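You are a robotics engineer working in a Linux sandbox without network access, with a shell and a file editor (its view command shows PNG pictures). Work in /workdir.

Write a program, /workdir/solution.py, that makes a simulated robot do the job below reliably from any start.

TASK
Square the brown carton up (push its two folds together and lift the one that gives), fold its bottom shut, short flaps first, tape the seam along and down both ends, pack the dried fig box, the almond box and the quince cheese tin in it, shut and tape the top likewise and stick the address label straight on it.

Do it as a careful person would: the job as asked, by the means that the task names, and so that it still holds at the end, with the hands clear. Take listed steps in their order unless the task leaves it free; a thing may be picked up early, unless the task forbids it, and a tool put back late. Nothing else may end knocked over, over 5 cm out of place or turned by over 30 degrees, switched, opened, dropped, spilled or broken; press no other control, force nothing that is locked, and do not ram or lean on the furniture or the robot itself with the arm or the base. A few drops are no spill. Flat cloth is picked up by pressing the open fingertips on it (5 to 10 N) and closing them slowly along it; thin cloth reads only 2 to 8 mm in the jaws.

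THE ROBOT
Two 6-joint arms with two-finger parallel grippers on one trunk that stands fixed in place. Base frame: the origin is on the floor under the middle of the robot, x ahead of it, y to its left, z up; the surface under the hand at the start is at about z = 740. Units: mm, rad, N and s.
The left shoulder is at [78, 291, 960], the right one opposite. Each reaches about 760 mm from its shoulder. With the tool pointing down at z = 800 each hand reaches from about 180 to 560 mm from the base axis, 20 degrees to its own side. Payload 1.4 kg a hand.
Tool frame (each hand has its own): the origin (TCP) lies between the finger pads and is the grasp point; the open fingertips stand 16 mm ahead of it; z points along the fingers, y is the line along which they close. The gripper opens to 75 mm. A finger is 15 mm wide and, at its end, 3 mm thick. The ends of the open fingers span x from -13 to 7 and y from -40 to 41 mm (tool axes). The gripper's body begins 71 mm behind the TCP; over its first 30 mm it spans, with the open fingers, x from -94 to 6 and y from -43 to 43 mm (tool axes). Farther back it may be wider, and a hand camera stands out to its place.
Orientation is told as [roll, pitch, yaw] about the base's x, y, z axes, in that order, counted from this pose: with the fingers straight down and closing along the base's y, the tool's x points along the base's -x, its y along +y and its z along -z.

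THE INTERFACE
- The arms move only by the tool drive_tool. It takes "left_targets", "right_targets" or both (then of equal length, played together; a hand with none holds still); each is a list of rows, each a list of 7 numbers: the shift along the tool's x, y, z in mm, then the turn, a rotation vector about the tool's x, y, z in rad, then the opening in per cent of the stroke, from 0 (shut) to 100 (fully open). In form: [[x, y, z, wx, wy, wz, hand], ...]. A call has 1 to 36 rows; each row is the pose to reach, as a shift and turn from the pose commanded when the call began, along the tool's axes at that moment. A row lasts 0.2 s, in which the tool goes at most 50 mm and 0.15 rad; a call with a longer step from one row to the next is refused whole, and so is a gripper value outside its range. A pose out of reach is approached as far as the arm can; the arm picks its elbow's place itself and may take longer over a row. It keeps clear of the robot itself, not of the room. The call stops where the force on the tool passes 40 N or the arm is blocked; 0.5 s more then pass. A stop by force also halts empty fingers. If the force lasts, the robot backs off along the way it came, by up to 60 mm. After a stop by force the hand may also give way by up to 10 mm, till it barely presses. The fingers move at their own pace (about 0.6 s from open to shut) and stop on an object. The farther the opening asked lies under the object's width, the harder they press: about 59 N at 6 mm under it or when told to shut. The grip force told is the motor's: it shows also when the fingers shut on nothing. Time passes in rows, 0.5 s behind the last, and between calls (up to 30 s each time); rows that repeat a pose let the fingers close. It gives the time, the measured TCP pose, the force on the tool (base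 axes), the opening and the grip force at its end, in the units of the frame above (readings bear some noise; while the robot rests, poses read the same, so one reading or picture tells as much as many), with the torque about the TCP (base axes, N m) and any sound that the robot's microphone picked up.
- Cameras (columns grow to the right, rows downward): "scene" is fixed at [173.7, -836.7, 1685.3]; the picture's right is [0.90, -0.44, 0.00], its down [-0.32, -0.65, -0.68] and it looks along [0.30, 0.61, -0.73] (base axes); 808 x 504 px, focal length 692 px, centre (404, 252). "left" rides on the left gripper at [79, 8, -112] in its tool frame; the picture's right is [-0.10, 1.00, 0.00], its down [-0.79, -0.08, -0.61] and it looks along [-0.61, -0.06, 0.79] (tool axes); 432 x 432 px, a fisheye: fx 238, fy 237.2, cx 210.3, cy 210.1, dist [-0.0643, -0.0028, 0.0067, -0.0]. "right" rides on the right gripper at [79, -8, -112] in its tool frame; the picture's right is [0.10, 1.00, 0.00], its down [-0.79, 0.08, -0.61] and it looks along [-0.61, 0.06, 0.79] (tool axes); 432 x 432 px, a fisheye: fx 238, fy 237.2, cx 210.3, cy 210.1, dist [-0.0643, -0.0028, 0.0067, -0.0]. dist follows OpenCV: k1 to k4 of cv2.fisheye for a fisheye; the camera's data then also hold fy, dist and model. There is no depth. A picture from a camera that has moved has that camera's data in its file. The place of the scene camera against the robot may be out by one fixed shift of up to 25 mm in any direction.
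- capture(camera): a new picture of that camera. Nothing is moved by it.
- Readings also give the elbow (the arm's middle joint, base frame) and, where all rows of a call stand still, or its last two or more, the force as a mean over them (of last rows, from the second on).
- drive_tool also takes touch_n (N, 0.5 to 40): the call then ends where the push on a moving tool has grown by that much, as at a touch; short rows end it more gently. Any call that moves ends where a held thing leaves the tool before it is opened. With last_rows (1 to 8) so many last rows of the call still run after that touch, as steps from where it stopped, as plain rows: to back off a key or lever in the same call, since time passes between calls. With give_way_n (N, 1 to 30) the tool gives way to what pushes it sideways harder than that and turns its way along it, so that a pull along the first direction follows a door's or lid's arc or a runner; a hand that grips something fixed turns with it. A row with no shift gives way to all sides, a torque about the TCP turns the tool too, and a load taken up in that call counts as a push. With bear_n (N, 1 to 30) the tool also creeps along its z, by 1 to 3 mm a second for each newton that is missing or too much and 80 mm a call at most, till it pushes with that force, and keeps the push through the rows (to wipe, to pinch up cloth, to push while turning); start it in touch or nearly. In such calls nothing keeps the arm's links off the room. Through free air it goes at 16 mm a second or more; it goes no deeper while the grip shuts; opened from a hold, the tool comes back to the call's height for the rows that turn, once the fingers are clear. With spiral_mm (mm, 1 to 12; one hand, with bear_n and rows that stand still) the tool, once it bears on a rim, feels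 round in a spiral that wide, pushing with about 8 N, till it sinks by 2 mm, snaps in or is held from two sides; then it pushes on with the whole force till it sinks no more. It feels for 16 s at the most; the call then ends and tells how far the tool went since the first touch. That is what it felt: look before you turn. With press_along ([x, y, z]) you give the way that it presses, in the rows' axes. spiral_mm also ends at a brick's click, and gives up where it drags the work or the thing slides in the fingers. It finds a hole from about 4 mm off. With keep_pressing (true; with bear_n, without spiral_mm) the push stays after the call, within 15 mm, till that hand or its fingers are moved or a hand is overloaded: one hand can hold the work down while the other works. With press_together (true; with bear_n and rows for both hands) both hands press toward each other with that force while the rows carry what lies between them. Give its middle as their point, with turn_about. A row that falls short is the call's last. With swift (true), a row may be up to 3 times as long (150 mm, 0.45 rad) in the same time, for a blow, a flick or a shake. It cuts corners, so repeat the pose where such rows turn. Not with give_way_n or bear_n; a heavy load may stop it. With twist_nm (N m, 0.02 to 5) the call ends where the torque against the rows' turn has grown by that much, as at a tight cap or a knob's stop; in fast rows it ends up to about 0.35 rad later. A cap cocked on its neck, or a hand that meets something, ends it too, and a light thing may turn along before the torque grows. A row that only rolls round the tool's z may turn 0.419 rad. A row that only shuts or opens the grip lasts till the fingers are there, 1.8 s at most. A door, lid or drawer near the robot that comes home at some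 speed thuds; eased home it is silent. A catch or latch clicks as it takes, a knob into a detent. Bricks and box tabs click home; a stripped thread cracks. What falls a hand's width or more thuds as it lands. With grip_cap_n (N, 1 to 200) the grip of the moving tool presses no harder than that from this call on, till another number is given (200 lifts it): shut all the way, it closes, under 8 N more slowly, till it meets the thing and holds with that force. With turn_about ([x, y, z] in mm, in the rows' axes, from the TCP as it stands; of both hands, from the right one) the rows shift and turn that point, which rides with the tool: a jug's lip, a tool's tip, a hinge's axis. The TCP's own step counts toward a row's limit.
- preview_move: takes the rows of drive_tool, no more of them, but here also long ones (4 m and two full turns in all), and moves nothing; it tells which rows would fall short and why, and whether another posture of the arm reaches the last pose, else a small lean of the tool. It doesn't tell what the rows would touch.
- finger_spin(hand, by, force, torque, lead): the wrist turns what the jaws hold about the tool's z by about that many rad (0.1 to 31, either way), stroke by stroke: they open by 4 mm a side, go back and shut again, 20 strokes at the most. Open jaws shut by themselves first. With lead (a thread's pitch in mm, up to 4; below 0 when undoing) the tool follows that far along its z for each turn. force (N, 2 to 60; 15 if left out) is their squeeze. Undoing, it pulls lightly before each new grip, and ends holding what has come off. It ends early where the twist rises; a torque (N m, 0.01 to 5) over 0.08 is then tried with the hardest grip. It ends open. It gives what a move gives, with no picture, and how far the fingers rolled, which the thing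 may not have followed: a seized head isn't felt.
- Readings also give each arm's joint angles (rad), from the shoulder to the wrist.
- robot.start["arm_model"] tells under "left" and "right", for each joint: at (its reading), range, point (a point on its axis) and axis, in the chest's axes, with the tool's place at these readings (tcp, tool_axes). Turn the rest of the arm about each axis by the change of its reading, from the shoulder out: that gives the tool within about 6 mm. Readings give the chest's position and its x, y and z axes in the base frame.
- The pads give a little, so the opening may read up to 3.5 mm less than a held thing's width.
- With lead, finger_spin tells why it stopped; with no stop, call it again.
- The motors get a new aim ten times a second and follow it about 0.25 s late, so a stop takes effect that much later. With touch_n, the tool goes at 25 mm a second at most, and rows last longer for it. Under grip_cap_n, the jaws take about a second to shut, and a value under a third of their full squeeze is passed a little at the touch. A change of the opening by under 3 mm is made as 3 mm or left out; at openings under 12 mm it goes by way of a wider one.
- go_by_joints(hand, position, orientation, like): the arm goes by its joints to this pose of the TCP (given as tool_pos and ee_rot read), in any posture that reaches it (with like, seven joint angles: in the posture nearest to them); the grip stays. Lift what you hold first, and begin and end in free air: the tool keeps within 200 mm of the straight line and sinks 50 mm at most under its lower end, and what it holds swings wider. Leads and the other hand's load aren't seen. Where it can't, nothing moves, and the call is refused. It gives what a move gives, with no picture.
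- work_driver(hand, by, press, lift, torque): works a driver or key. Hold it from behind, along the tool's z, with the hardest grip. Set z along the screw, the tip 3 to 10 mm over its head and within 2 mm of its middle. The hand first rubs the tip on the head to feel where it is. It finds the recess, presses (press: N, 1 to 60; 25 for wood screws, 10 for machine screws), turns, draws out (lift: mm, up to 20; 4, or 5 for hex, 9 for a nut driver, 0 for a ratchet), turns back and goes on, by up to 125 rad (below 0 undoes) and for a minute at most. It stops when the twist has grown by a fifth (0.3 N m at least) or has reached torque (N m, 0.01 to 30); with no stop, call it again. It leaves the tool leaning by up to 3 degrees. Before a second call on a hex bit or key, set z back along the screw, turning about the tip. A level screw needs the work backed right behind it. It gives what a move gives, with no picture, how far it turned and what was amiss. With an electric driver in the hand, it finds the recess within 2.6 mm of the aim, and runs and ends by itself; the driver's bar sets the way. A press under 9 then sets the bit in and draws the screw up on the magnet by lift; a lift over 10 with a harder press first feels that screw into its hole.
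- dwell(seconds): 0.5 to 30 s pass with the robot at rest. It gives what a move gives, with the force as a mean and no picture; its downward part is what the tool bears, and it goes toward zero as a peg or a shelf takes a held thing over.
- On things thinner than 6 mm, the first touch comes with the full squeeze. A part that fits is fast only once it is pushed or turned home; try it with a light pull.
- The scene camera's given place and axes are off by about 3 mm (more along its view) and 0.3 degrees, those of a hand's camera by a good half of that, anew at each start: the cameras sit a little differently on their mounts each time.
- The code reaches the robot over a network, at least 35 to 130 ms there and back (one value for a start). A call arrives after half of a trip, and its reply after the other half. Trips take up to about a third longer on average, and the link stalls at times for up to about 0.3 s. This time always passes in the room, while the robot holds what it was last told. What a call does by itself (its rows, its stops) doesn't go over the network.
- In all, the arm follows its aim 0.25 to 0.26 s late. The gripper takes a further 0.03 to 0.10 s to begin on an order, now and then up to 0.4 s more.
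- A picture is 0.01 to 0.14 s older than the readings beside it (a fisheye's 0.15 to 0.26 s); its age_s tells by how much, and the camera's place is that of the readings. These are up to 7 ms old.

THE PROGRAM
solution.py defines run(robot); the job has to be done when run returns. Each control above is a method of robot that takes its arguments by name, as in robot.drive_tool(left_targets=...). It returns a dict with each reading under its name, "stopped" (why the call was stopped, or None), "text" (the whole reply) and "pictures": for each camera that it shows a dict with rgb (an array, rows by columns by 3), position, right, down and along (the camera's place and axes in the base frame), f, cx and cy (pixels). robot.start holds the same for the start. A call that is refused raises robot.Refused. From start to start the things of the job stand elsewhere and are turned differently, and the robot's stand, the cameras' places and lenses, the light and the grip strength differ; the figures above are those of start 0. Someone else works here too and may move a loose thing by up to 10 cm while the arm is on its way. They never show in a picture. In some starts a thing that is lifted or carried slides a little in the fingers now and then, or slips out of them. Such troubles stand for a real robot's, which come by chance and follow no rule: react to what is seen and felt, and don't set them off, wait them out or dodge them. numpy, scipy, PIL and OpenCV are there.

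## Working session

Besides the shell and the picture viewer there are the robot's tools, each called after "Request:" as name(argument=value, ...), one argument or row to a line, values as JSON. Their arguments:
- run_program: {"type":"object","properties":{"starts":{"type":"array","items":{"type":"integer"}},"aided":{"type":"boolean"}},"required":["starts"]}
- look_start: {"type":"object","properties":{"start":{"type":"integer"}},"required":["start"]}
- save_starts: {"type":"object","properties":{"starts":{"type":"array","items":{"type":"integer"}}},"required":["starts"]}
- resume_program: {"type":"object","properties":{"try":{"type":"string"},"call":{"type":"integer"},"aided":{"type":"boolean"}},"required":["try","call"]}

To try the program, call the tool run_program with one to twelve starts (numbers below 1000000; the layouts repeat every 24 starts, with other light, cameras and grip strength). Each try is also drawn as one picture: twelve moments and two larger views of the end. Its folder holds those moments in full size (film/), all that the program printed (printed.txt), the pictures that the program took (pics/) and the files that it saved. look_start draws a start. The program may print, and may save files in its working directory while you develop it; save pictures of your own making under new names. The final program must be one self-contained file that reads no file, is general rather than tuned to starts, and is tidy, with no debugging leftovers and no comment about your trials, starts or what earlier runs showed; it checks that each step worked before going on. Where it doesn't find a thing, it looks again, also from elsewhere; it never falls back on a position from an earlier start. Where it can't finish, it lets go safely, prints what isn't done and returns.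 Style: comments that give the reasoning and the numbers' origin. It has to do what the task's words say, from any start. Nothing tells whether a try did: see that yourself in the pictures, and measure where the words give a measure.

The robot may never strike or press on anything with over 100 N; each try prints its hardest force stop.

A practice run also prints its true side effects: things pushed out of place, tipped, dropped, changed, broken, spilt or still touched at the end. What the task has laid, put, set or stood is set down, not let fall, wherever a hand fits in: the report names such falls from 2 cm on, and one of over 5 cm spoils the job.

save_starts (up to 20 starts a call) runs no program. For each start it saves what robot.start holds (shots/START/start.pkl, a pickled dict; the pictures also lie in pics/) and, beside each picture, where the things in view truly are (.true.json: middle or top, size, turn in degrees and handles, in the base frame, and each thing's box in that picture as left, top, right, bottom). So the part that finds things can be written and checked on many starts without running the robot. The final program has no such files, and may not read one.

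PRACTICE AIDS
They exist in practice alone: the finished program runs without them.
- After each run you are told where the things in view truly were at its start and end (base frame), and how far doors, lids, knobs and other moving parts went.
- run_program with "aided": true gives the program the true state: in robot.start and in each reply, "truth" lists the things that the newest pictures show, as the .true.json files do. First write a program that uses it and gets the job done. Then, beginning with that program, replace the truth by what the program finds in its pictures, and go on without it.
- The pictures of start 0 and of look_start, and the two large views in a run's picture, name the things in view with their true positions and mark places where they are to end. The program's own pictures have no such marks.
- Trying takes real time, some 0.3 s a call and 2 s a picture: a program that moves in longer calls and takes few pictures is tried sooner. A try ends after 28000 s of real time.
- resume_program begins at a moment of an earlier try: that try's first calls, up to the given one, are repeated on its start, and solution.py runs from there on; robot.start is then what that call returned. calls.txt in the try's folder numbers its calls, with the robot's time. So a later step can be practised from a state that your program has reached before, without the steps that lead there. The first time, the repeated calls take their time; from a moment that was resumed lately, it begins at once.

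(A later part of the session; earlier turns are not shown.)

```bash
cd /workdir && cat src/a_math.py src/b_rig.py
```

```text
import re
from contextlib import suppress
from copy import copy
from functools import wraps
from itertools import product

import cv2
import numpy as np
from scipy import ndimage
from scipy.optimize import least_squares
from scipy.spatial.transform import Rotation

# ---------------------------------------------------------------- geometry (mm, rad, N; base frame)

X, Y, Z = np.eye(3)
NOTHING = np.zeros(3)
DEG = np.pi / 180
TABLE = 740.0
DOWN = np.diag([-1.0, 1.0, -1.0])       # tool axes with the fingers straight down
HANDS = ('left', 'right')
SIDE = {'left': 1, 'right': -1}
OTHER = {'left': 'right', 'right': 'left'}


class GiveUp(Exception):
    """A step that cannot be done; the text says which."""


class Retry(GiveUp):
    """A step that went wrong, or whose thing was moved, and that may work when begun again."""


def vec(*a):
    return np.array(a, float)


def norm(v):
    return float(np.linalg.norm(v))


def unit(v):
    return np.asarray(v, float) / np.linalg.norm(v)


def wrap(a, period=2 * np.pi):
    return (a + period / 2) % period - period / 2


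def rot(v):
    return cv2.Rodrigues(np.asarray(v, float).reshape(3))[0]


def rotvec(R):
    return Rotation.from_matrix(R).as_rotvec()


def about(axis, angle):
    """Turn about base axis 0, 1 or 2; an array of angles gives an array of matrices."""
    angle = np.asarray(angle, float)
    R = np.zeros(angle.shape + (3, 3))
    i, j = (axis + 1) % 3, (axis + 2) % 3
    R[..., axis, axis] = 1
    R[..., i, i] = R[..., j, j] = np.cos(angle)
    R[..., j, i] = np.sin(angle)
    R[..., i, j] = -np.sin(angle)
    return R


def Rx(a):
    return about(0, a)


def Ry(a):
    return about(1, a)


def Rz(a):
    return about(2, a)


def heading(v):
    return float(np.arctan2(v[1], v[0]))


def level(a):
    return vec(np.cos(a), np.sin(a), 0)


def axes(z, x):
    """Tool axes with the fingers along z and the camera's side as near to x as can be."""
    z = unit(z)
    x = unit(x - z * np.dot(x, z))
    return np.column_stack([x, np.cross(z, x), z])


# ---------------------------------------------------------------- the arms

# Link lengths and joint ranges, reduced from robot.start["arm_model"]; the right arm mirrors the left.
SHOULDER, UPPER, FORE, FORE_TILT, WRIST = 20.0, 264.0, 252.4, 0.2395, 74.0
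WRIST_TO_TCP = vec(44.2, 0, 166)
RANGE = np.array([[-2.583, 3.019], [-1.535, 2.059], [0.035, 3.054], [-1.535, 1.535], [0.035, 3.106], [-2.059, 2.059]])


def mount(hand):
    return vec(60, 300 * SIDE[hand], 960)


def chain(hand, q):
    """TCP, tool axes, and a point on each joint's axis with that axis. Takes one posture or many."""
    s, q = SIDE[hand], np.moveaxis(np.asarray(q, float), -1, 0)
    A = Rz(-s * q[0])
    B = A @ Ry(q[1] + q[2] + q[3])
    C = B @ Rx(-s * (q[4] - np.pi / 2))
    R = C @ Rz(-s * q[5])
    shoulder = mount(hand) + A[..., 0] * SHOULDER
    elbow = shoulder + (A @ Ry(q[1]))[..., 2] * UPPER
    fore = elbow + (A @ Ry(q[1] + q[2] - FORE_TILT))[..., 2] * FORE
    wrist = fore + B[..., 2] * WRIST
    points = np.stack([0 * wrist + mount(hand), shoulder, elbow, fore, wrist, wrist], -2)
    turns = np.stack([-s * A[..., 2], A[..., 1], A[..., 1], A[..., 1], -s * B[..., 0], -s * C[..., 2]], -2)
    return wrist + R @ WRIST_TO_TCP, R, points, turns


def fk(hand, q):
    return chain(hand, q)[:2]


def ik(hand, p, R):
    """Elbow-up posture for one pose or many, and how far (rad) it keeps from the joints' ends and a straight arm."""
    s = SIDE[hand]
    w = p - R @ WRIST_TO_TCP - mount(hand)
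    swing = np.arctan2(w[..., 1], w[..., 0])
    z = np.einsum('...ji,...j->...i', Rz(swing), R[..., 2])
    aside = np.arcsin(np.clip(-z[..., 1], -1, 1))
    pitch = np.arctan2(z[..., 0], z[..., 2])
    pitch = np.where(pitch < -np.pi / 2, pitch + 2 * np.pi, pitch)
    out = np.hypot(w[..., 0], w[..., 1]) - SHOULDER - WRIST * np.sin(pitch)
    up = w[..., 2] - WRIST * np.cos(pitch)
    far = np.hypot(out, up)
    bend = np.arccos(np.clip((far ** 2 - UPPER ** 2 - FORE ** 2) / (2 * UPPER * FORE), -1, 1))
    q2 = np.arctan2(out, up) - np.arctan2(FORE * np.sin(bend), UPPER + FORE * np.cos(bend))
    q3 = bend + FORE_TILT
    M = np.swapaxes(Rz(swing) @ Ry(pitch) @ Rx(aside), -1, -2) @ R
    q = np.stack([-s * swing, q2, q3, pitch - q2 - q3, np.pi / 2 - s * aside,
                  -s * np.arctan2(M[..., 1, 0], M[..., 0, 0])], -1)
    margin = np.minimum(q - RANGE[:, 0], RANGE[:, 1] - q).min(-1)
    margin = np.minimum(margin, 1.4 - np.abs(aside))        # the wrist is singular at a quarter turn aside
    return q, np.minimum(margin, bend - 0.25 - np.maximum(far - UPPER - FORE, 0) / 100)


def joint_torque(hand, q, force, point):
    """N m at each joint that make the tool push with this force at this point (tool frame)."""
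    p, R, points, turns = chain(hand, q)
    return np.einsum('...ij,...j->...i', np.cross(turns, (p + R @ point)[..., None, :] - points), force) / 1000


# ---------------------------------------------------------------- what could collide

def finger_balls():
    """One finger as balls (x, y from its inner face, z, radius): a fin that widens toward the tool's -x."""
    balls = []
    for z, back, r in ((13.5, -10, 2.2), (8, -15, 2.8), (0, -22, 4), (-10, -31, 5.2), (-21, -43, 6.5),
                       (-33, -62, 8.5), (-44, -85, 9), (-58, -96, 12)):
        count = int(np.clip((6 - back) / (2.4 * r), 2, 4))
        balls += [(x, r, z, r) for x in np.linspace(back + r, 6 - r, count)]
    return np.array(balls)


FINGER = finger_balls()
PALM = np.array([(x, y, -72, 13) for x in (-82, -57, -32, -7) for y in (-30, 0, 30)]      # slide plate
                + [(-44, 0, z, 32) for z in (-105, -130, -160)] + [(-82, 0, -92, 14)]     # motor
                + [(x, 0, -117, 8) for x in (0, 20, 40, 60)] + [(87, 0, -121, 20)])       # camera on its rod


def arm_balls(hand, q, gap, held=None):
    """Centres (..., n, 3) and radii of balls that cover the arm, the shoulder last; held adds balls in the tool frame."""
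    p, R, points, turns = chain(hand, q)
    fingers = FINGER + vec(0, gap / 2, 0, 0)
    tool = np.vstack([fingers, fingers * vec(1, -1, 1, 1), PALM] + ([] if held is None else [held]))
    shoulder, elbow, fore, wrist = (points[..., i, :] for i in range(1, 5))
    knee = elbow + np.cross((fore - elbow) / FORE, turns[..., 1, :]) * 55      # the forearm is cranked at the elbow
    motor = -SIDE[hand] * turns[..., 4, :]
    links = ([(wrist - motor * 55, 38), ((fore + wrist) / 2, 36)]
             + [(knee + (fore - knee) * t, 38) for t in (1, 0.85, 0.7, 0.55, 0.4)] + [(knee + (fore - elbow) * 0.21, 56), (elbow, 56)]
             + [(shoulder + (elbow - shoulder) * t, 42) for t in (0.75, 0.5, 0.25, 0)])
    centres = np.concatenate([p[..., None, :] + np.einsum('...ij,kj->...ki', R, tool[:, :3]),
                              np.stack([c for c, _ in links], -2)], -2)
    return centres, np.r_[tool[:, 3], [r for _, r in links]]


class Box:
    """A block in the room: its middle, its axes as columns, and its full size."""

    def __init__(self, centre, R, size):
        self.centre, self.R, self.half = np.asarray(centre, float), R, np.asarray(size, float) / 2

    def distance(self, points):
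        d = np.abs((points - self.centre) @ self.R) - self.half
        return np.linalg.norm(np.maximum(d, 0), axis=-1) + np.minimum(d.max(-1), 0)

    def corners(self):
        signs = np.array([(i, j, k) for i in (-1, 1) for j in (-1, 1) for k in (-1, 1)])
        return self.centre + signs * self.half @ self.R.T


def apart(a, b):
    """For each posture of the balls a, the least gap to any of the balls b."""
    centres, radii = b[0].reshape(-1, 3), np.broadcast_to(b[1], b[0].shape[:-1]).ravel()
    d2 = (a[0] ** 2).sum(-1)[..., None] + (centres ** 2).sum(-1) - 2 * a[0] @ centres.T
    return (np.sqrt(np.maximum(d2, 0)) - radii - a[1][:, None]).min((-1, -2))


# ---------------------------------------------------------------- moving the arms

# Measured by reversing each joint in free air: how far it stays behind its command, and its play behind the reading.
DRAG = vec(0.28, 0.62, 0.52, 0.33, 0.48, 0.40) * DEG
PLAY = vec(0.18, 0.03, 0.03, 0.03, 0.06, 0.09) * DEG
RUB = vec(0, 0, 0, 0.11, 0.11, 0.11)         # the share of a carried load that adds to the wrist's friction
STIFFNESS = vec(80, 80, 80, 10, 10, 10)      # N m/rad, from the give under known loads
TIP = vec(-1, 0, 16)                         # middle of the fingertips, tool frame
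OPEN = 75.0
STAND = Box((-50, 0, 600), np.eye(3), (450, 1000, 600))     # the plate that carries the arms


def to(p=None, R=None, gap=None, push=None):
    """A waypoint: TCP, tool axes, opening (mm) and the force to press with; None keeps what was."""
    return [p, R, gap, push]


def tip_at(point, R, spot=TIP, gap=None, push=None):
    """The waypoint that puts a spot of the tool (or of what it holds) on a point."""
    return to(point - R @ spot, R, gap, push)


def backed(way, by, gap=None):
    """The waypoint this far back along the fingers."""
    return to(way[0] - by * way[1][:, 2], way[1], gap)


HIGH = to(vec(330, 440, 1280), axes(vec(1, 0.3, -0.3), -Z))       # where the left hand lets the right arm pass under it


def camera_axes(data):
    return np.column_stack([data['right'], data['down'], data['along']])


class Arm:
    """What is known of one arm. All poses but `sent` are true ones, with the reading errors taken out."""

    def __init__(self, hand):
        self.hand = hand
        self.offset, self.shift, self.eye = np.zeros(6), np.zeros(3), np.zeros(6)     # joints, base, camera mount
        self.fixing = None              # the camera's place and axes in the tool frame, as told
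        self.wood = (0.3, 0.6, 85)      # the table's redness, yellowness and brightness in this hand's camera
        self.sense = np.zeros(6)        # the way each joint last moved, -1 to 1
        self.trim = np.zeros(6)         # what is left of the following error
        self.gap, self.push, self.spot = OPEN, np.zeros(3), TIP
        self.load = None                # weight (N) and its place in the tool frame
        self.holding = self.held = None     # a held thing's name, and balls that cover it
        self.grip = None                # the hand's pose in that thing's frame
        self.width = None               # the opening on a held thing
        self.aim = self.sent = None
        self.unsure = False             # a stop has left the robot's command only roughly known

    def empty(self):
        self.load = self.holding = self.held = self.width = None
        self.spot = TIP

    def joints(self, p, R):
        return ik(self.hand, p - self.shift, R)[0]

    def pose(self, q):
        p, R = fk(self.hand, q)
        return p + self.shift, R

    def strain(self, q, push):
        """How far the joints give under the load and a push."""
        torque = joint_torque(self.hand, q, push, self.spot)
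        if self.load is not None:
            torque = torque + joint_torque(self.hand, q, self.load[0] * Z, self.load[1])
        return torque / STIFFNESS

    def lead(self, q, sense, push):
        """How far the command has to lie beyond a true posture: reading error, strain and friction."""
        strain = self.strain(q, push)
        return (DRAG + PLAY + RUB * abs(strain) * (self.load is not None)) * sense + strain + self.trim - self.offset

    def guess_command(self, q):
        self.unsure, self.sent = True, fk(self.hand, q)
        self.aim = self.pose(q - self.lead(q + self.offset, self.sense, self.push))

    def reach(self, p, R, push=NOTHING):
        """Margin (rad) to the joints' ends, which hold for the command."""
        q, margin = ik(self.hand, p - self.shift, R)
        if np.min(margin) < -0.1:
            return -1.0
        return float(np.min(ik(self.hand, *fk(self.hand, q - self.offset + self.strain(q, push)))[1]))

    def balls(self, q, gap=None):
        gap = self.gap if gap is None else gap
        centres, radii = arm_balls(self.hand, q, max(gap, self.width or 0), self.held)
        return centres + self.shift, radii

    def commanded(self, q, push, gap=None):
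        """The arm as the robot's own guard sees it, which refuses rows that bring the two within some 15 mm."""
        return arm_balls(self.hand, q - self.offset + self.strain(q, push), self.gap if gap is None else gap)

    def along(self, ways):
        """The postures and pushes of a list of waypoints."""
        return (self.joints(np.array([w[0] for w in ways]), np.array([w[1] for w in ways])),
                np.array([NOTHING if w[3] is None else w[3] for w in ways]))


class Rig:
    """Both arms, driven in true poses, and the things that free moves keep away from."""

    def __init__(self, robot):
        self.robot, self.reply = robot, robot.start
        self.carton, self.table, self.things = None, None, {}
        self.homes = {}                 # where each thing lay when it was first lifted
        self.touched = set()            # the flaps that may have been bent since they were last seen
        self.arm = {h: Arm(h) for h in HANDS}
        self.rng = np.random.default_rng(0)
        for h in HANDS:
            self.arm[h].sent = self.arm[h].aim = p, R = self.read(h)
            self.arm[h].fixing = (self.reply['pictures'][h]['position'] - p) @ R, R.T @ camera_axes(self.reply['pictures'][h])

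    def read(self, hand):
        roll, pitch, yaw = self.reply[hand + '_ee_rot']
        return vec(*self.reply[hand + '_tool_pos']), Rz(yaw) @ Ry(pitch) @ Rx(roll) @ DOWN

    def posture(self, hand):
        arm = self.arm[hand]
        return ik(hand, *self.read(hand))[0] + arm.offset - PLAY * arm.sense

    def at(self, hand):
        return self.arm[hand].pose(self.posture(hand))

    def point(self, hand, spot=TIP):
        p, R = self.at(hand)
        return p + R @ spot

    def miss(self, hand):
        """How far the hand's spot stands from its aim. A push that meets nothing takes it 3 mm a newton too far."""
        arm = self.arm[hand]
        return self.point(hand, arm.spot) - arm.aim[0] - arm.aim[1] @ arm.spot

    def opening(self, hand):
        return self.reply[hand + '_grip_width']

    def wait(self, seconds):
        self.reply = self.robot.dwell(seconds=seconds)

    def check_grip(self, hand, what):
        """The pads give, so a held thing reads up to 3.5 mm narrower than it is."""
        if not -min(6, 0.8 * self.arm[hand].width) < self.opening(hand) - self.arm[hand].width < 5:
            raise Retry(f'the {what} is not in the {hand} hand')

    def grip(self, hand, gap, cap=200):
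        self.reply = self.robot.drive_tool(**{hand + '_targets': [[0, 0, 0, 0, 0, 0, gap / OPEN * 100]]},
                                           grip_cap_n=cap)
        self.arm[hand].gap = gap

    def steps(self, ways, speed, turn):
        """Cuts the waypoints of one or both hands into rows that keep in step."""
        rows = {h: [] for h in ways}
        last = {h: [*self.arm[h].aim, self.arm[h].gap, self.arm[h].push] for h in ways}
< truncated lines 368-381 >
...25, turn=0.1, hold=0):
        """Straight moves through the waypoints; speed (mm) and turn (rad) are per row."""
        ways = {h: w for h, w in zip(HANDS, (left, right)) if w is not None}
        rows = self.steps(ways, speed, turn)
        self.play({h: r + r[-1:] * hold for h, r in rows.items()})

    def move(self, hand, *ways, **options):
        self.go(**{hand: list(ways)}, **options)

    def shift(self, hand, by, **options):
        self.move(hand, to(self.arm[hand].aim[0] + by), **options)

    def commands(self, rows):
        """For each row: the pose to send, the joints' sense, and its number. A step that the lead makes too long is split."""
        plan = {h: [] for h in rows}
        state = {h: (self.arm[h].joints(*self.arm[h].aim), self.arm[h].sense, ik(h, *self.arm[h].sent)[0])
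                 for h in rows}
        for i in range(min(35, *map(len, rows.values()))):
            new, parts = {}, 1
            for h, (before, sense, sent) in state.items():
                q = self.arm[h].joints(*rows[h][i][:2])
                sense = np.clip(sense + (q - before) / (0.15 * DEG), -1, 1)
                new[h] = q, sense, q + self.arm[h].lead(q, sense, rows[h][i][3])
                (p0, R0), (p1, R1) = fk(h, sent), fk(h, new[h][2])
                parts = max(parts, int(np.ceil(max(norm(p1 - p0) / 47, norm(rotvec(R0.T @ R1)) / 0.125))))
            for h in rows:
                plan[h] += [(*fk(h, q), new[h][1], i) for q in np.linspace(state[h][2], new[h][2], parts + 1)[1:]]
            state = new
        return plan

    def braced(self, hand, entry, row):
        """The same posture with the elbow pulling against its friction, and shoulder and wrist resting on theirs.

        The robot may take the arm for blocked if a call ends with the tool more than 25 mm and 4 mm a newton behind
        its command. The gun on a level hand just about does that; braced, the lag is less and the force reads more.
        """
        arm, (p, R, sense, i) = self.arm[hand], entry
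        q = arm.joints(*row[:2])
        strain = arm.strain(q, row[3])
        if arm.load is None or norm(fk(hand, q + strain)[0] - fk(hand, q)[0]) < 25:
            return entry
        new = np.where(abs(strain * STIFFNESS) > 0.3, np.sign(strain) * (1, -1.3, 1.3, -2.5, -1, -1), sense)
        return *fk(hand, ik(hand, p, R)[0] + arm.lead(q, new, row[3]) - arm.lead(q, sense, row[3])), new, i

    def play(self, rows):
        """Sends the rows. A stop ends the step, but for the robot's notice that something has left an empty hand."""
        while all(rows.values()):
            plan, targets = self.commands(rows), {}
            # A call ends before it has turned by 1.9 rad, where rotation vectors stop adding up well.
            count = min(35, *(np.argmax([norm(rotvec(self.arm[h].sent[1].T @ R)) > 1.9 for _, R, *_ in plan[h]] + [True])
                              for h in plan))
            for h in plan:
                following = plan[h][count][3] if plan[h][count:] else plan[h][-1][3] + 1
                plan[h] = plan[h][:count]
                if any(self.arm[k].load for k in plan):
                    plan[h].append(self.braced(h, plan[h][-1], rows[h][plan[h][-1][3]]))
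                p0, R0 = self.arm[h].sent
                targets[h + '_targets'] = [[*R0.T @ (p - p0), *rotvec(R0.T @ R), rows[h][i][2] / OPEN * 100]
                                           for p, R, _, i in plan[h]]
            self.reply = self.robot.drive_tool(**targets)
            short = [str(text) for key, text in self.reply.items() if 'out of reach' in key]
            stopped = self.reply['stopped'] or ' '.join(short)
            row = re.search(r'row (\d+)', stopped)
            for h in plan:
                arm, done = self.arm[h], plan[h][:int(row.group(1))] if row else plan[h]
                start = done[-2][:2] if done[1:] else arm.sent
                p, R, arm.sense, i = done[-1]
                arm.sent, arm.aim, (arm.gap, arm.push) = (p, R), rows[h][i][:2], rows[h][i][2:]
                if stopped:
                    self.after_stop(h, start)
                    following = i
            if 'measured one' in stopped:
                self.after_reset()
            if stopped and ('left the tool' not in stopped or any(self.arm[h].width for h in rows)):
                raise Retry(stopped)
            rows = {h: rest[following:] for h, rest in rows.items()}

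    def after_stop(self, hand, start):
        """A stop leaves the command on the row's line as far as the tool got (0.1 rad count as 30 mm)."""
        arm, (p, R) = self.arm[hand], self.read(hand)
        line, spin = arm.sent[0] - start[0], rotvec(start[1].T @ arm.sent[1])
        got = ((p - start[0]) @ line + 9e4 * rotvec(start[1].T @ R) @ spin) / max(line @ line + 9e4 * spin @ spin, 1e-9)
        arm.guess_command(ik(hand, start[0] + line * got, start[1] @ rot(spin * np.clip(got, 0, 1)))[0])

    def after_reset(self):
        """Some stops put the commands of both hands on their measured poses. A load then sags by 3/4 of its strain."""
        for hand, arm in self.arm.items():
            q, arm.push = ik(hand, *self.read(hand))[0], NOTHING
            arm.guess_command(q + 0.75 * arm.strain(q, NOTHING))

    def settle(self, hand):
        """In free air: takes out what is left of the following error."""
        arm = self.arm[hand]
        arm.trim = np.clip(arm.trim + arm.joints(*arm.aim) - self.posture(hand), -0.1, 0.1)
        self.move(hand, to(), hold=1)

    def anchor(self, hand):
        """In free air: sets the robot's command to a known pose, as all rows count from it."""
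        arm = self.arm[hand]
        with suppress(self.robot.Refused):
            self.reply = self.robot.go_by_joints(hand=hand, position=arm.sent[0].tolist(), like=self.reply[hand + '_joint angles'],
                                                 orientation=Rotation.from_matrix(arm.sent[1] @ DOWN).as_euler('xyz').tolist())
            arm.unsure = False

    # -- free moves

    def room(self, without=()):
        """The boxes of the carton's boards and of all things on the table, but for the named ones."""
        without = [*without, *(arm.holding for arm in self.arm.values())]
        boxes = [box for name, box in self.things.items() if name not in without]
        return boxes + (self.carton.boxes(without) if self.carton else [])

    def clearance(self, hand, q, boxes, gap=None, other=True, push=NOTHING):
        """For each posture, the least gap to the table, the stand, the boxes and, with a margin, the other arm.

        other is True for the other arm where it stands, or the waypoints that it is going to pass.
        """
        arm, mate = self.arm[hand], self.arm[OTHER[hand]]
        centres, radii = arm.balls(q, gap)
        gaps = [centres[..., 2] - radii - TABLE] + [b.distance(centres) - radii for b in boxes]
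        least = np.minimum(np.min(gaps, 0).min(-1), (STAND.distance(centres - arm.shift) - radii)[..., :-2].min(-1))
        if other:
            ways = [to(*mate.aim, mate.gap, mate.push)] if other is True else other
            theirs, pushes = mate.along(ways)
            least = np.min([least, apart((centres, radii), mate.balls(theirs, ways[0][2])) - 10,
                            apart(arm.commanded(q, push, gap), mate.commanded(theirs, pushes, ways[0][2])) - 20], 0)
        return least

    def judge(self, hand, ways, boxes, gap=None, other=True):
        """Least joint margin (rad) and least gap (mm) over a list of waypoints."""
        q, push = self.arm[hand].along(ways)
        reach = self.arm[hand].reach(np.array([w[0] for w in ways]), np.array([w[1] for w in ways]), push)
        return reach, float(self.clearance(hand, q, boxes, gap, other, push).min()) if reach >= 0 else -1e3

    def choose(self, hand, options, plan, boxes, gap=None, room=8, other=True):
        """The option whose waypoints leave 0.15 rad at the joints and `room` mm around the arm, or come nearest.

        Each option begins with its cost, in shares of these margins; `plan` makes the waypoints of the rest.
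        Returns the share that is reached, and the option.
        """
        best = -np.inf, -np.inf, None
        for cost, *option in sorted(options, key=lambda o: o[0]):
            if 1 - cost <= best[0]:
                break
            reach, clear = self.judge(hand, plan(*option), boxes, gap, other)
            share = min(reach / 0.15, clear / room, 1)
            if share - cost > best[0]:
                best = share - cost, share, option
        return best[1:]

    def route(self, hand, goal, gap):
        """A path in joint space that keeps 20 mm off everything, or less close to its two ends."""
        arm, boxes = self.arm[hand], self.room()
        start = arm.joints(*arm.aim)
        ends = [(q, float(self.clearance(hand, q, boxes, gap))) for q in (start, goal)]
        reach = min(0.03, arm.reach(*arm.aim) - 1e-3, arm.reach(*arm.pose(goal)) - 1e-3)

        def free(a, b):
            q = np.linspace(a, b, int(np.abs(b - a).max() / 0.03) + 2)
            need = np.min([np.full(len(q), 20.0)] + [c - 1 + 15 * np.abs(q - e).max(1) for e, c in ends], 0)
            p, R = arm.pose(q)
            return (np.abs(arm.joints(p, R) - q).max() < 1e-3 and arm.reach(p, R) >= reach
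                    and bool((self.clearance(hand, q, boxes, gap) >= need).all()))

        if free(start, goal):
            return [start, goal]
        # Two trees grow toward each other (RRT-connect); the path is then cut short.
        trees = [[(start, None)], [(goal, None)]]
        low, high = np.minimum(start, goal) - 0.7, np.maximum(start, goal) + 0.7
        for attempt in range(1500):
            mine, theirs = trees[attempt % 2], trees[1 - attempt % 2]
            wish = self.rng.uniform(np.maximum(low, RANGE[:, 0]), np.minimum(high, RANGE[:, 1]))
            near = min(mine, key=lambda node: norm(node[0] - wish))
            new = near[0] + (wish - near[0]) * min(1, self.rng.uniform(0.08, 0.6) / norm(wish - near[0]))
            if not free(near[0], new):
                continue
            mine.append((new, near))
            meet = min(theirs, key=lambda node: norm(node[0] - new))
            if free(new, meet[0]):
                break
        else:
            raise Retry(f'the {hand} arm finds no free way')
        halves = []
        for node in ((mine[-1], meet) if attempt % 2 == 0 else (meet, mine[-1])):
            halves.append([])
            while node:
                halves[-1].append(node[0])
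                node = node[1]
        path = halves[0][::-1] + halves[1]
        for _ in range(40):
            i, j = sorted(self.rng.integers(0, len(path) - 1, 2))
            a, b = (path[k] + (path[k + 1] - path[k]) * self.rng.random() for k in (i, j))
            if i < j and free(a, b):
                path = path[:i + 1] + [a, b] + path[j + 1:]
        return path

    def travel(self, hand, way, pace=1.0):
        """Takes one hand to a waypoint through free air. The fingers open only there, where room was planned for them."""
        arm = self.arm[hand]
        gap = arm.gap if way[2] is None else way[2]
        if arm.reach(way[0], way[1]) < 0.02:
            raise GiveUp(f'the {hand} arm cannot reach {np.round(way[0])}')
        if arm.unsure:
            self.anchor(hand)
        arm.trim = np.zeros(6)
        path = self.route(hand, arm.joints(way[0], way[1]), arm.gap)
        fine = np.vstack([np.linspace(a, b, 40) for a, b in zip(path, path[1:])])
        p, R = arm.pose(fine)
        turn = np.linalg.norm(Rotation.from_matrix(np.swapaxes(R[:-1], 1, 2) @ R[1:]).as_rotvec(), axis=1)
        # Rows of 36 mm or 0.11 rad leave room for the lead under the call's limits; the ends are eased.
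        cost = np.r_[0, np.cumsum(np.maximum(np.linalg.norm(np.diff(p, axis=0), axis=1) / 36, turn / 0.11))] / pace
        share = np.r_[0.5, np.ones(max(int(np.ceil(cost[-1] - 1.1)), 0)), 0.6]
        marks = np.cumsum(share) / share.sum() * cost[-1]
        p, R = arm.pose(np.column_stack([np.interp(marks, cost, column) for column in fine.T]))
        rows = [(a, b, min(gap, arm.gap), NOTHING) for a, b in zip(p, R)]
        self.play({hand: rows + [(p[-1], R[-1], gap, NOTHING)] * int(gap > arm.gap)})

    def come(self, hand, way):
        """Travels to a waypoint and comes to rest exactly there."""
        self.travel(hand, way)
        self.settle(hand)

    def rest(self, *hands):
        """Takes the hands to their own sides, above all things and out of each other's way."""
        for hand in hands:
            place = vec(310, 330 * SIDE[hand], 985)
            if norm(self.arm[hand].aim[0] - place) > 30:
                self.travel(hand, to(place, DOWN, self.arm[hand].gap if self.arm[hand].width else OPEN))

    def back_off(self, hand):
        """After trouble: stops pressing, lets go of any flap, and takes the straight way out that has most room."""
        arm = self.arm[hand]
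        if arm.width and self.opening(hand) < arm.width - 8:
            if arm.holding in self.things:        # it has slipped out, and is looked for under the hand first
                thing = self.things[arm.holding]
                below = self.point(hand, arm.load[1])
                self.things[arm.holding] = thing.at(vec(*below[:2], thing.p[2]), thing.yaw)
            arm.empty()
        elif arm.width and not arm.holding:
            arm.empty()
            self.grip(hand, 35)
        arm.trim, (p, R) = np.zeros(6), self.at(hand)
        ways = [[to(p + unit(d) * far, R) for far in (15, 35, 60)]
                for d in [Z, -R[:, 2]] + [lift * Z + level(a) for lift in (0.3, 1.5) for a in np.arange(8) * np.pi / 4]]
        room = lambda way: sum(min(self.judge(hand, [w], self.room())[1], 30) for w in way)
        if self.clearance(hand, self.posture(hand), self.room()) < 15 or arm.push.any():
            self.move(hand, to(push=NOTHING), max(ways, key=room)[-1], speed=10)


def persistent(step):
    """Lets a step begin again when it meets trouble. Each step starts from what was last seen."""
    @wraps(step)
    def tries(rig, *args):
        for _ in range(5):
            try:
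                return step(rig, *args)
            except Retry as trouble:
                last = trouble
                recover(rig)
        raise GiveUp(str(last))
    return tries


def recover(rig):
    """Frees both hands and looks at the carton. A hand that is stopped again gets another turn."""
    for _ in range(3):
        for hand in HANDS * 2:
            with suppress(Retry):
                rig.back_off(hand)
        with suppress(Retry):
            if rig.arm['right'].aim[0][1] > 50:       # it lies under the left arm, which has to make way first
                rig.travel('left', HIGH)
                rig.rest('right')
            return look(rig, 'left' if rig.arm['right'].holding or rig.arm['left'].aim[0][1] < 200 else 'right')
```

```bash
cd /workdir && cat src/c_model.py src/d_eye.py
```

```text
# ---------------------------------------------------------------- the carton

# Measured in the pictures: length and width, the board, the flaps, and their creases' heights from the middle.
LONG, SHORT, BOARD, FLAP = 210.0, 150.0, 3.6, 75.0
CREASE = {'near': 55.5, 'left': 52.0, 'far': 55.5, 'right': 52.0}
WALLS = tuple(CREASE)
UP, LOW = 1, -1               # the two ends
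SQUARE, FLAT = np.pi / 2, 2 * DEG
LID = 55.5 + BOARD / 2        # from the middle to the outside of the shut long flaps
RIM = 55.5 + FLAP             # from the middle to the edge of the open long flaps


class Carton:
    """Twelve boards. Its axes are the base's when it stands with its long side to the robot; p is its middle.

    skew is the angle at which the far wall has risen over the near one; flaps count inward from open.
    """

    def __init__(self, p, R, skew=SQUARE, flaps=None, taped=()):
        self.p, self.R, self.skew, self.taped = np.array(p, float), R, skew, taped
        self.flaps = dict(flaps or {(e, w): 0.0 for e in (UP, LOW) for w in WALLS})

    def but(self, **change):
        return Carton(**{**self.__dict__, **change})

    def moved(self, xy, yaw):
        """The same carton elsewhere on the table."""
        return self.but(p=vec(*xy, self.p[2]), R=Rz(yaw - self.yaw) @ self.R)

    def raised(self, skew):
        """The lying carton at another skew, with the wall on the table staying where it is."""
        return self.but(skew=skew, p=self.p + self.wall('near')[0] - self.but(skew=skew).wall('near')[0])

    @property
    def yaw(self):
        return heading(self.R[:, 1]) - np.pi / 2

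    def levelled(self):
        """The same carton resting truly on the table, as it does whatever a picture makes it seem."""
        up = self.R[:, abs(self.R[2]).argmax()]
        c = self.but(R=rot(np.cross(up * np.sign(up[2]), Z)) @ self.R)
        return c.but(p=c.p + Z * (TABLE - min(box.corners()[:, 2].min() for box in c.boxes())))

    def place(self, x, y, z):
        return self.p + self.R @ vec(x, y, z)

    def wall(self, name):
        """Middle, direction along it (leftward or away), outward normal and length of a wall."""
        rise = vec(np.sin(self.skew), -np.cos(self.skew), 0)
        sign = 1 if name in ('far', 'left') else -1
        if name in ('near', 'far'):
            middle, along, out, length = rise * SHORT / 2, Y, X, LONG
        else:
            middle, along, out, length = Y * LONG / 2, rise, np.cross(Z, rise), SHORT
        return self.p + self.R @ (middle + out * BOARD / 2) * sign, self.R @ along, self.R @ out * sign, length

    def on_flap(self, name, angle, radius, lift=0.0, end=UP):
        """A point at this radius from the crease, `lift` off the flap's outer face, with the flap at this angle."""
        middle, _, out, _ = self.wall(name)
        up, c, s = self.R[:, 2] * end, np.cos(angle), np.sin(angle)
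        return middle + up * CREASE[name] + (up * c - out * s) * radius + (out * c + up * s) * (lift + BOARD / 2)

    def panels(self):
        """The boards as boxes: first axis away from the carton's middle, second along the wall."""
        boxes = {}
        for name in WALLS:
            middle, along, out, length = self.wall(name)
            boxes[name] = Box(middle, np.column_stack([self.R[:, 2], along, out]), (2 * CREASE[name], length, BOARD))
            for end in (UP, LOW):
                up, c, s = self.R[:, 2] * end, np.cos(self.flaps[end, name]), np.sin(self.flaps[end, name])
                R = np.column_stack([up * c - out * s, along, out * c + up * s])
                width = FLAP + BOARD * (end in self.taped)       # tape hides the gap between shut flaps
                boxes[end, name] = Box(middle + up * CREASE[name] + R[:, 0] * width / 2, R, (width, length - 6, BOARD))
        return boxes

    def boxes(self, without=()):
        return [box for name, box in self.panels().items() if name not in without]

    def bent(self, name, angle):
        return self.but(flaps={**self.flaps, (UP, name): angle})

    def sealed(self):
        return self.but(flaps={**self.flaps, **{(UP, wall): SQUARE for wall in WALLS}}, taped=tuple({UP, *self.taped}))

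    def sprung(self):
        """Long flaps that were pressed flat come to rest at 53 degrees."""
        return self.bent('near', 53 * DEG).bent('far', 53 * DEG).but(taped=tuple(set(self.taped) - {UP}))


def standing(xy, yaw, shut_below):
    """A square carton with its upper end open, on its shut bottom or on the edges of its open flaps."""
    flaps = {(e, w): SQUARE * (e == LOW and shut_below) for e in (UP, LOW) for w in WALLS}
    return Carton(vec(*xy, TABLE + (LID if shut_below else RIM)), Rz(yaw), SQUARE, flaps, (LOW,) * shut_below)


# ---------------------------------------------------------------- pictures

BINS = 12                     # directions that edges are sorted by


class Picture:
    """A hand camera's picture. p and R are the camera's true place and its axes (right, down, along)."""

    def __init__(self, data, arm, reading, balls):
        self.data, self.arm, self.hand, self.reading, self.known = data, arm, arm.hand, reading, {}
        self.p, self.R = p, R = self.place(arm.offset, arm.shift, arm.eye)
        light = cv2.GaussianBlur(data['rgb'].astype(np.float32), (0, 0), 0.8)
        red, green, blue = np.moveaxis(np.log(light + 6), -1, 0)
        self.tone = np.log(light.mean(2) + 12)
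        self.redness, self.yellowness, self.bright = red - green, green - blue, light.max(2)
        # What the arms hide, and the corners beyond the lens's circle, are left out.
        hidden = np.zeros(self.tone.shape, np.uint8)
        for centre, uv, radius in zip(balls[0] - p, self.project(balls[0]), balls[1]):
            if centre @ R[:, 2] > 0.35 * norm(centre) and norm(centre) > 1.5 * radius + 20:
                cv2.circle(hidden, tuple(uv.astype(int).tolist()), int(data['f'] * (1.3 * radius + 1.5) / norm(centre) + 1), 1, -1)
        v, u = np.indices(hidden.shape)
        self.free = ((cv2.morphologyEx(hidden, cv2.MORPH_CLOSE, np.ones((15, 15))) == 0)
                     & (np.hypot(u - data['cx'], v - data['cy']) < 232))
        self.free[:3] = self.free[-3:] = self.free[:, :3] = self.free[:, -3:] = False

    def place(self, offset, shift, eye):
        """The camera's pose if the joints, the arm's base and the camera's mount are out by this much."""
        p, R = fk(self.hand, self.reading + offset)
        return p + shift + R @ (self.arm.fixing[0] + eye[:3]), R @ rot(eye[3:]) @ self.arm.fixing[1]

    def bend(self, angle):
        return angle * np.polyval([*self.data['dist'][::-1], 1], angle * angle)

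    def project(self, points):
        v, d = (points - self.p) @ self.R, self.data
        aside = np.maximum(np.hypot(v[..., 0], v[..., 1]), 1e-6)
        scale = self.bend(np.arctan2(aside, v[..., 2])) / aside
        return v[..., :2] * scale[..., None] * (d['f'], d['fy']) + (d['cx'], d['cy'])

    def onto(self, uv, height):
        """Where the pixels' rays meet a level plane."""
        d, angles = self.data, np.linspace(0, 1.5, 300)
        xy = (uv - vec(d['cx'], d['cy'])) / (d['f'], d['fy'])
        aside = np.maximum(np.linalg.norm(xy, axis=-1, keepdims=True), 1e-9)
        angle = np.interp(aside, self.bend(angles), angles)
        rays = np.concatenate([xy / aside * np.sin(angle), np.cos(angle)], -1) @ self.R.T
        return self.p + rays * (height - self.p[2]) / np.minimum(rays[..., 2:], -0.05)

    def pixels(self, uv):
        return tuple(np.clip((uv[..., i] + 0.5).astype(int), 0, self.free.shape[1 - i] - 1) for i in (1, 0))

    def shows(self, points):
        return self.free[self.pixels(self.project(points))]

    def mask(self, colour):
        """The limits lie midway between the things' colours under many lights; the browns go by the table's own."""
        a, b = self.redness, self.yellowness
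        red, yellow, bright = self.arm.wood
        gain = self.bright / bright
        return self.free & {
            'brown': lambda: (a > 0.05) & (a < 0.62) & (b > 0.17),
            'wood': lambda: (a > 0.55 * red) & (b > 0.4 * yellow),
            'card': lambda: (a > 0.45 * red) & (a < red) & (b > 0.5 * yellow) & (b < 0.92 * yellow) & (gain > 1.35),
            'yellow': lambda: (a > 0.05) & (a < red + 0.04) & (b > 0.8 * yellow) & (gain > 1.85),
            'green': lambda: (a < -0.03) & (b > 0.3),
            'purple': lambda: (a > 0.15) & (b < -0.15),
            'red': lambda: (a > 0.62) & (b > -0.1) & (b < a - 0.2),
            'white': lambda: (a > -0.2) & (a < 0.55 * red) & (b > -0.2) & (b < 0.5 * yellow) & (gain > 1.15)}[colour]()

    def table_colour(self):
        """In a view of the table, the wood is the darker part of what is brown."""
        brown = self.mask('brown')
        low, high = np.percentile(self.bright[brown], (15, 45)) if brown.any() else (0, 0)
        wood = brown & (self.bright >= low) & (self.bright <= high)
        return [np.median(layer[wood]) for layer in (self.redness, self.yellowness, self.bright)] if wood.any() else self.arm.wood

    def blobs(self, colour):
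        """Outlines of the patches of one colour, the largest first."""
        mask = cv2.morphologyEx(self.mask(colour).astype(np.uint8), cv2.MORPH_CLOSE, np.ones((3, 3)))
        outlines = cv2.findContours(mask, cv2.RETR_EXTERNAL, cv2.CHAIN_APPROX_NONE)[0]
        return sorted((o for o in outlines if cv2.contourArea(o) > 60), key=cv2.contourArea, reverse=True)

    def edges(self, colour):
        """The edge points beside a colour, and for each direction and pixel the nearest of them."""
        if colour not in self.known:
            self.known[colour] = self.find_edges(colour)
        return self.known[colour]

    def find_edges(self, colour):
        layers = [self.tone] + [0.7 * cv2.GaussianBlur(c, (0, 0), 0.7) for c in (self.redness, 0.5 * self.yellowness)]
        slopes = np.array([[cv2.Sobel(c, cv2.CV_32F, i, 1 - i) / 8 for c in layers] for i in (1, 0)])
        du, dv = np.take_along_axis(slopes, np.hypot(*slopes).argmax(0)[None, None], 1)[:, 0]
        steep = np.hypot(du, dv)
        grain = max(float(np.median(steep[self.mask('brown') | (steep == steep.min())])), 0.005)
        ridge = cv2.Canny((du * 2e4).astype(np.int16), (dv * 2e4).astype(np.int16), 4e4 * grain, 7e4 * grain, L2gradient=True)
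        if colour in ('brown', 'yellow'):
            beside = cv2.dilate(self.mask(colour).astype(np.uint8), np.ones((5, 5)))
        else:                 # only the patches' outlines count, not the print on them
            beside = cv2.drawContours(np.zeros_like(ridge), self.blobs(colour), -1, 1, 4)
        v, u = np.nonzero((ridge > 0) & (beside > 0) & self.free)
        across = np.column_stack([du[v, u], dv[v, u]]) / steep[v, u, None]
        before, after = (ndimage.map_coordinates(steep, [v + s * across[:, 1], u + s * across[:, 0]], order=1) for s in (-1, 1))
        peak = np.clip((after - before) / np.maximum(4 * steep[v, u] - 2 * (before + after), 1e-6), -0.7, 0.7)
        spots = np.vstack([(-1e3, -1e3), np.column_stack([u, v]) + across * peak[:, None]])
        nearest = np.zeros((BINS,) + ridge.shape, np.int32)
        for k in range(BINS):
            members = np.nonzero(abs(wrap(np.arctan2(across[:, 1], across[:, 0]) - k * np.pi / BINS, np.pi)) < 0.33)[0]
            sheet = np.ones_like(ridge)
            sheet[v[members], u[members]] = 0
            labels = cv2.distanceTransformWithLabels(sheet, cv2.DIST_L2, 5, labelType=cv2.DIST_LABEL_PIXEL)[1]
            nearest[k] = np.r_[0, members + 1][labels]
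        return spots, nearest

    def misses(self, colour, uv, normal):
        """From each pixel to the nearest edge of its direction: the way across the edge, and the squared distance."""
        spots, nearest = self.edges(colour)
        bins = np.round(np.arctan2(normal[..., 1], normal[..., 0]) * BINS / np.pi).astype(int) % BINS
        way = spots[nearest[(bins, *self.pixels(uv))]] - uv
        across = way[..., 0] * normal[..., 0] + way[..., 1] * normal[..., 1]
        return across, 0.85 * across ** 2 + 0.15 * (way[..., 0] ** 2 + way[..., 1] ** 2)

    def trace(self, points, tangents):
        """Pixels of edge points, the edges' normals there, and weights that are less for foreshortened edges."""
        uv = self.project(points)
        step = self.project(points + 0.1 * tangents) - uv
        length = np.maximum(np.hypot(step[..., 0], step[..., 1]), 1e-9)
        return uv, step[..., ::-1] * (-1, 1) / length[..., None], np.minimum(length * 2, 1) * self.free[self.pixels(uv)]


def cast(origin, rays, boxes):
    """How far each ray goes till it meets a box, and that face's normal."""
    far, normal = np.full(len(rays), 1e4), np.zeros_like(rays)
    for box in boxes:
        o, d = (origin - box.centre) @ box.R, rays @ box.R + 1e-12
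        enter = -o / d - box.half / abs(d)
        t = enter.max(1)
        hit = np.nonzero((t < (-o / d + box.half / abs(d)).min(1)) & (t > 0) & (t < far))[0]
        far[hit], normal[hit] = t[hit], box.R.T[enter[hit].argmax(1)]
    return far, normal


def visible(picture, colour, points, tangents, solids):
    """Which edge points show: those on the outline, and on the carton also where faces meet or overlap."""
    seen = picture.shows(points)
    if not solids:
        return seen
    index = np.nonzero(seen)[0]
    sight = points[index] - picture.p
    aside = np.cross(sight, tangents[index])
    aside *= 0.5 / np.maximum(np.linalg.norm(aside, axis=1, keepdims=True), 1e-9)
    reach = np.linalg.norm(sight, axis=1)
    (a, face_a), (b, face_b) = (cast(picture.p, (sight + s * aside) / reach[:, None], solids) for s in (1, -1))
    edge = (abs((face_a * face_b).sum(1)) < 0.97) | (abs(a - b) > 5) if colour == 'brown' else abs(a - b) > 1e3
    seen[index] = edge & (abs(np.minimum(a, b) - reach) < 2) | (np.minimum(a, b) > 5e3)
    return seen


def box_shape(boxes):
    """A shape is its edge points, the steps between them, and the solids that hide some of them."""
    points, tangents = [], []
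    for box in boxes:
        for axis in np.nonzero(box.half > 5)[0]:
            count = int(box.half[axis] / 3.5)
            ends = box.half * np.roll([(0, 1, 1), (0, 1, -1), (0, -1, 1), (0, -1, -1)], axis, 1) @ box.R.T
            step = box.R[:, axis] * 2 * box.half[axis] / count
            points.append((box.centre + ends[:, None] + np.outer(np.arange(count) + (1 - count) / 2, step)).reshape(-1, 3))
            tangents.append(np.broadcast_to(step, (4 * count, 3)))
    return np.vstack(points), np.vstack(tangents), boxes


def sweep(picture, colour, shape, pivot, reach, turn, step, count=3):
    """The best few shifts on the table and turns about the pivot, of a grid that goes this far each way."""
    points, tangents, solids = shape
    seen = np.nonzero(visible(picture, colour, points, tangents, solids) | ~picture.shows(points) & (reach > 60))[0]
    seen = seen[::len(seen) // 90 + 1]
    points, tangents = points[seen] - pivot, tangents[seen]
    if len(seen) < 5:
        return [np.zeros(3)]
    line = np.arange(-(reach // step), reach // step + 1) * step
    shifts = np.array([(x, y, 0) for x in line for y in line])
    yaws = np.linspace(-turn, turn, 2 * int(turn * np.linalg.norm(points[:, :2], axis=1).mean() / step / 1.4) + 1)
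    blur = 0.6 * step * picture.data['f'] / norm(pivot - picture.p)
    scores = []
    for yaw in yaws * (len(yaws) > 1):
        uv, normal, weight = picture.trace(pivot + points @ Rz(yaw).T + shifts[:, None], tangents @ Rz(yaw).T)
        scores.append((weight * (np.exp(-picture.misses(colour, uv, normal)[1] / (2 * blur ** 2)) - 0.25)).sum(1))
    scores = np.reshape(scores, (len(yaws), len(line), len(line)))
    peaks = np.argwhere(scores == ndimage.maximum_filter(scores, 3))
    peaks = peaks[np.argsort(-scores[tuple(peaks.T)])[:count]]
    return [vec(line[i], line[j], yaws[k] * (len(yaws) > 1)) for k, i, j in peaks]


def refine(picture, colour, shape, x, spread, blur=4.0, tries=6):
    """Fits the numbers x of shape(x) to the picture's edges; spread is how far each may well be off.

    Returns them with their covariance, the length of edge that was matched, and its share of all that should show.
    """
    x, spread, rng = np.array(x, float), np.asarray(spread, float), np.random.default_rng(0)
    moved = np.zeros(len(x))
    for blurs, count in ((np.geomspace(blur, 0.9, 7), tries), ((1.2, 0.9, 0.7, 0.7), 1)):
        points, tangents, solids = shape(x + moved * spread)
        seen = visible(picture, colour, points, tangents, solids)
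        uv, normal, weight = picture.trace(points[seen], tangents[seen])
        slope = np.stack([picture.project(shape(x + (moved + e) * spread)[0][seen]) - uv
                          for e in np.eye(len(x)) * 0.01], -1) * 100
        pull = np.einsum('ni,nik->nk', normal, slope)
        # The boards' double edges can be mistaken for each other, so several nearby guesses are followed down.
        stiffness = np.maximum(np.sqrt((pull ** 2 * weight[:, None]).sum(0) / max(weight.sum(), 1)), 1e-9)
        steps = rng.normal(size=(count, len(x))) * np.minimum(0.6, blur / 2 / stiffness) * (np.arange(count) > 0)[:, None]
        for width in blurs:
            across, miss = picture.misses(colour, uv + np.einsum('nik,ck->cni', slope, steps), normal)
            match = weight * np.exp(-miss / (2 * width ** 2))
            trust = match / (8 * width ** 2)              # neighbouring points do not err independently
            normals = np.einsum('cn,nj,nk->cjk', trust, pull, pull, optimize=True) + np.eye(len(x))
            steps = steps + np.linalg.solve(normals, ((trust * across) @ pull - moved - steps)[..., None])[..., 0]
        best = np.argmax(match.sum(1) / 8 - ((moved + steps) ** 2).sum(1) / 2)
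        moved = moved + steps[best]
    matched = float(weight @ (miss[best] < 1.5))
    return Fit(x + moved * spread, np.linalg.inv(normals[best]) * np.outer(spread, spread), matched,
               matched / max(weight.sum(), 1))


class Fit:
    def __init__(self, x, covariance, matched, share):
        self.x, self.covariance, self.matched, self.share = x, covariance, matched, share
        self.score = matched * (1 - 0.3 / max(share, 1e-3))      # three edge points in ten match by chance
```

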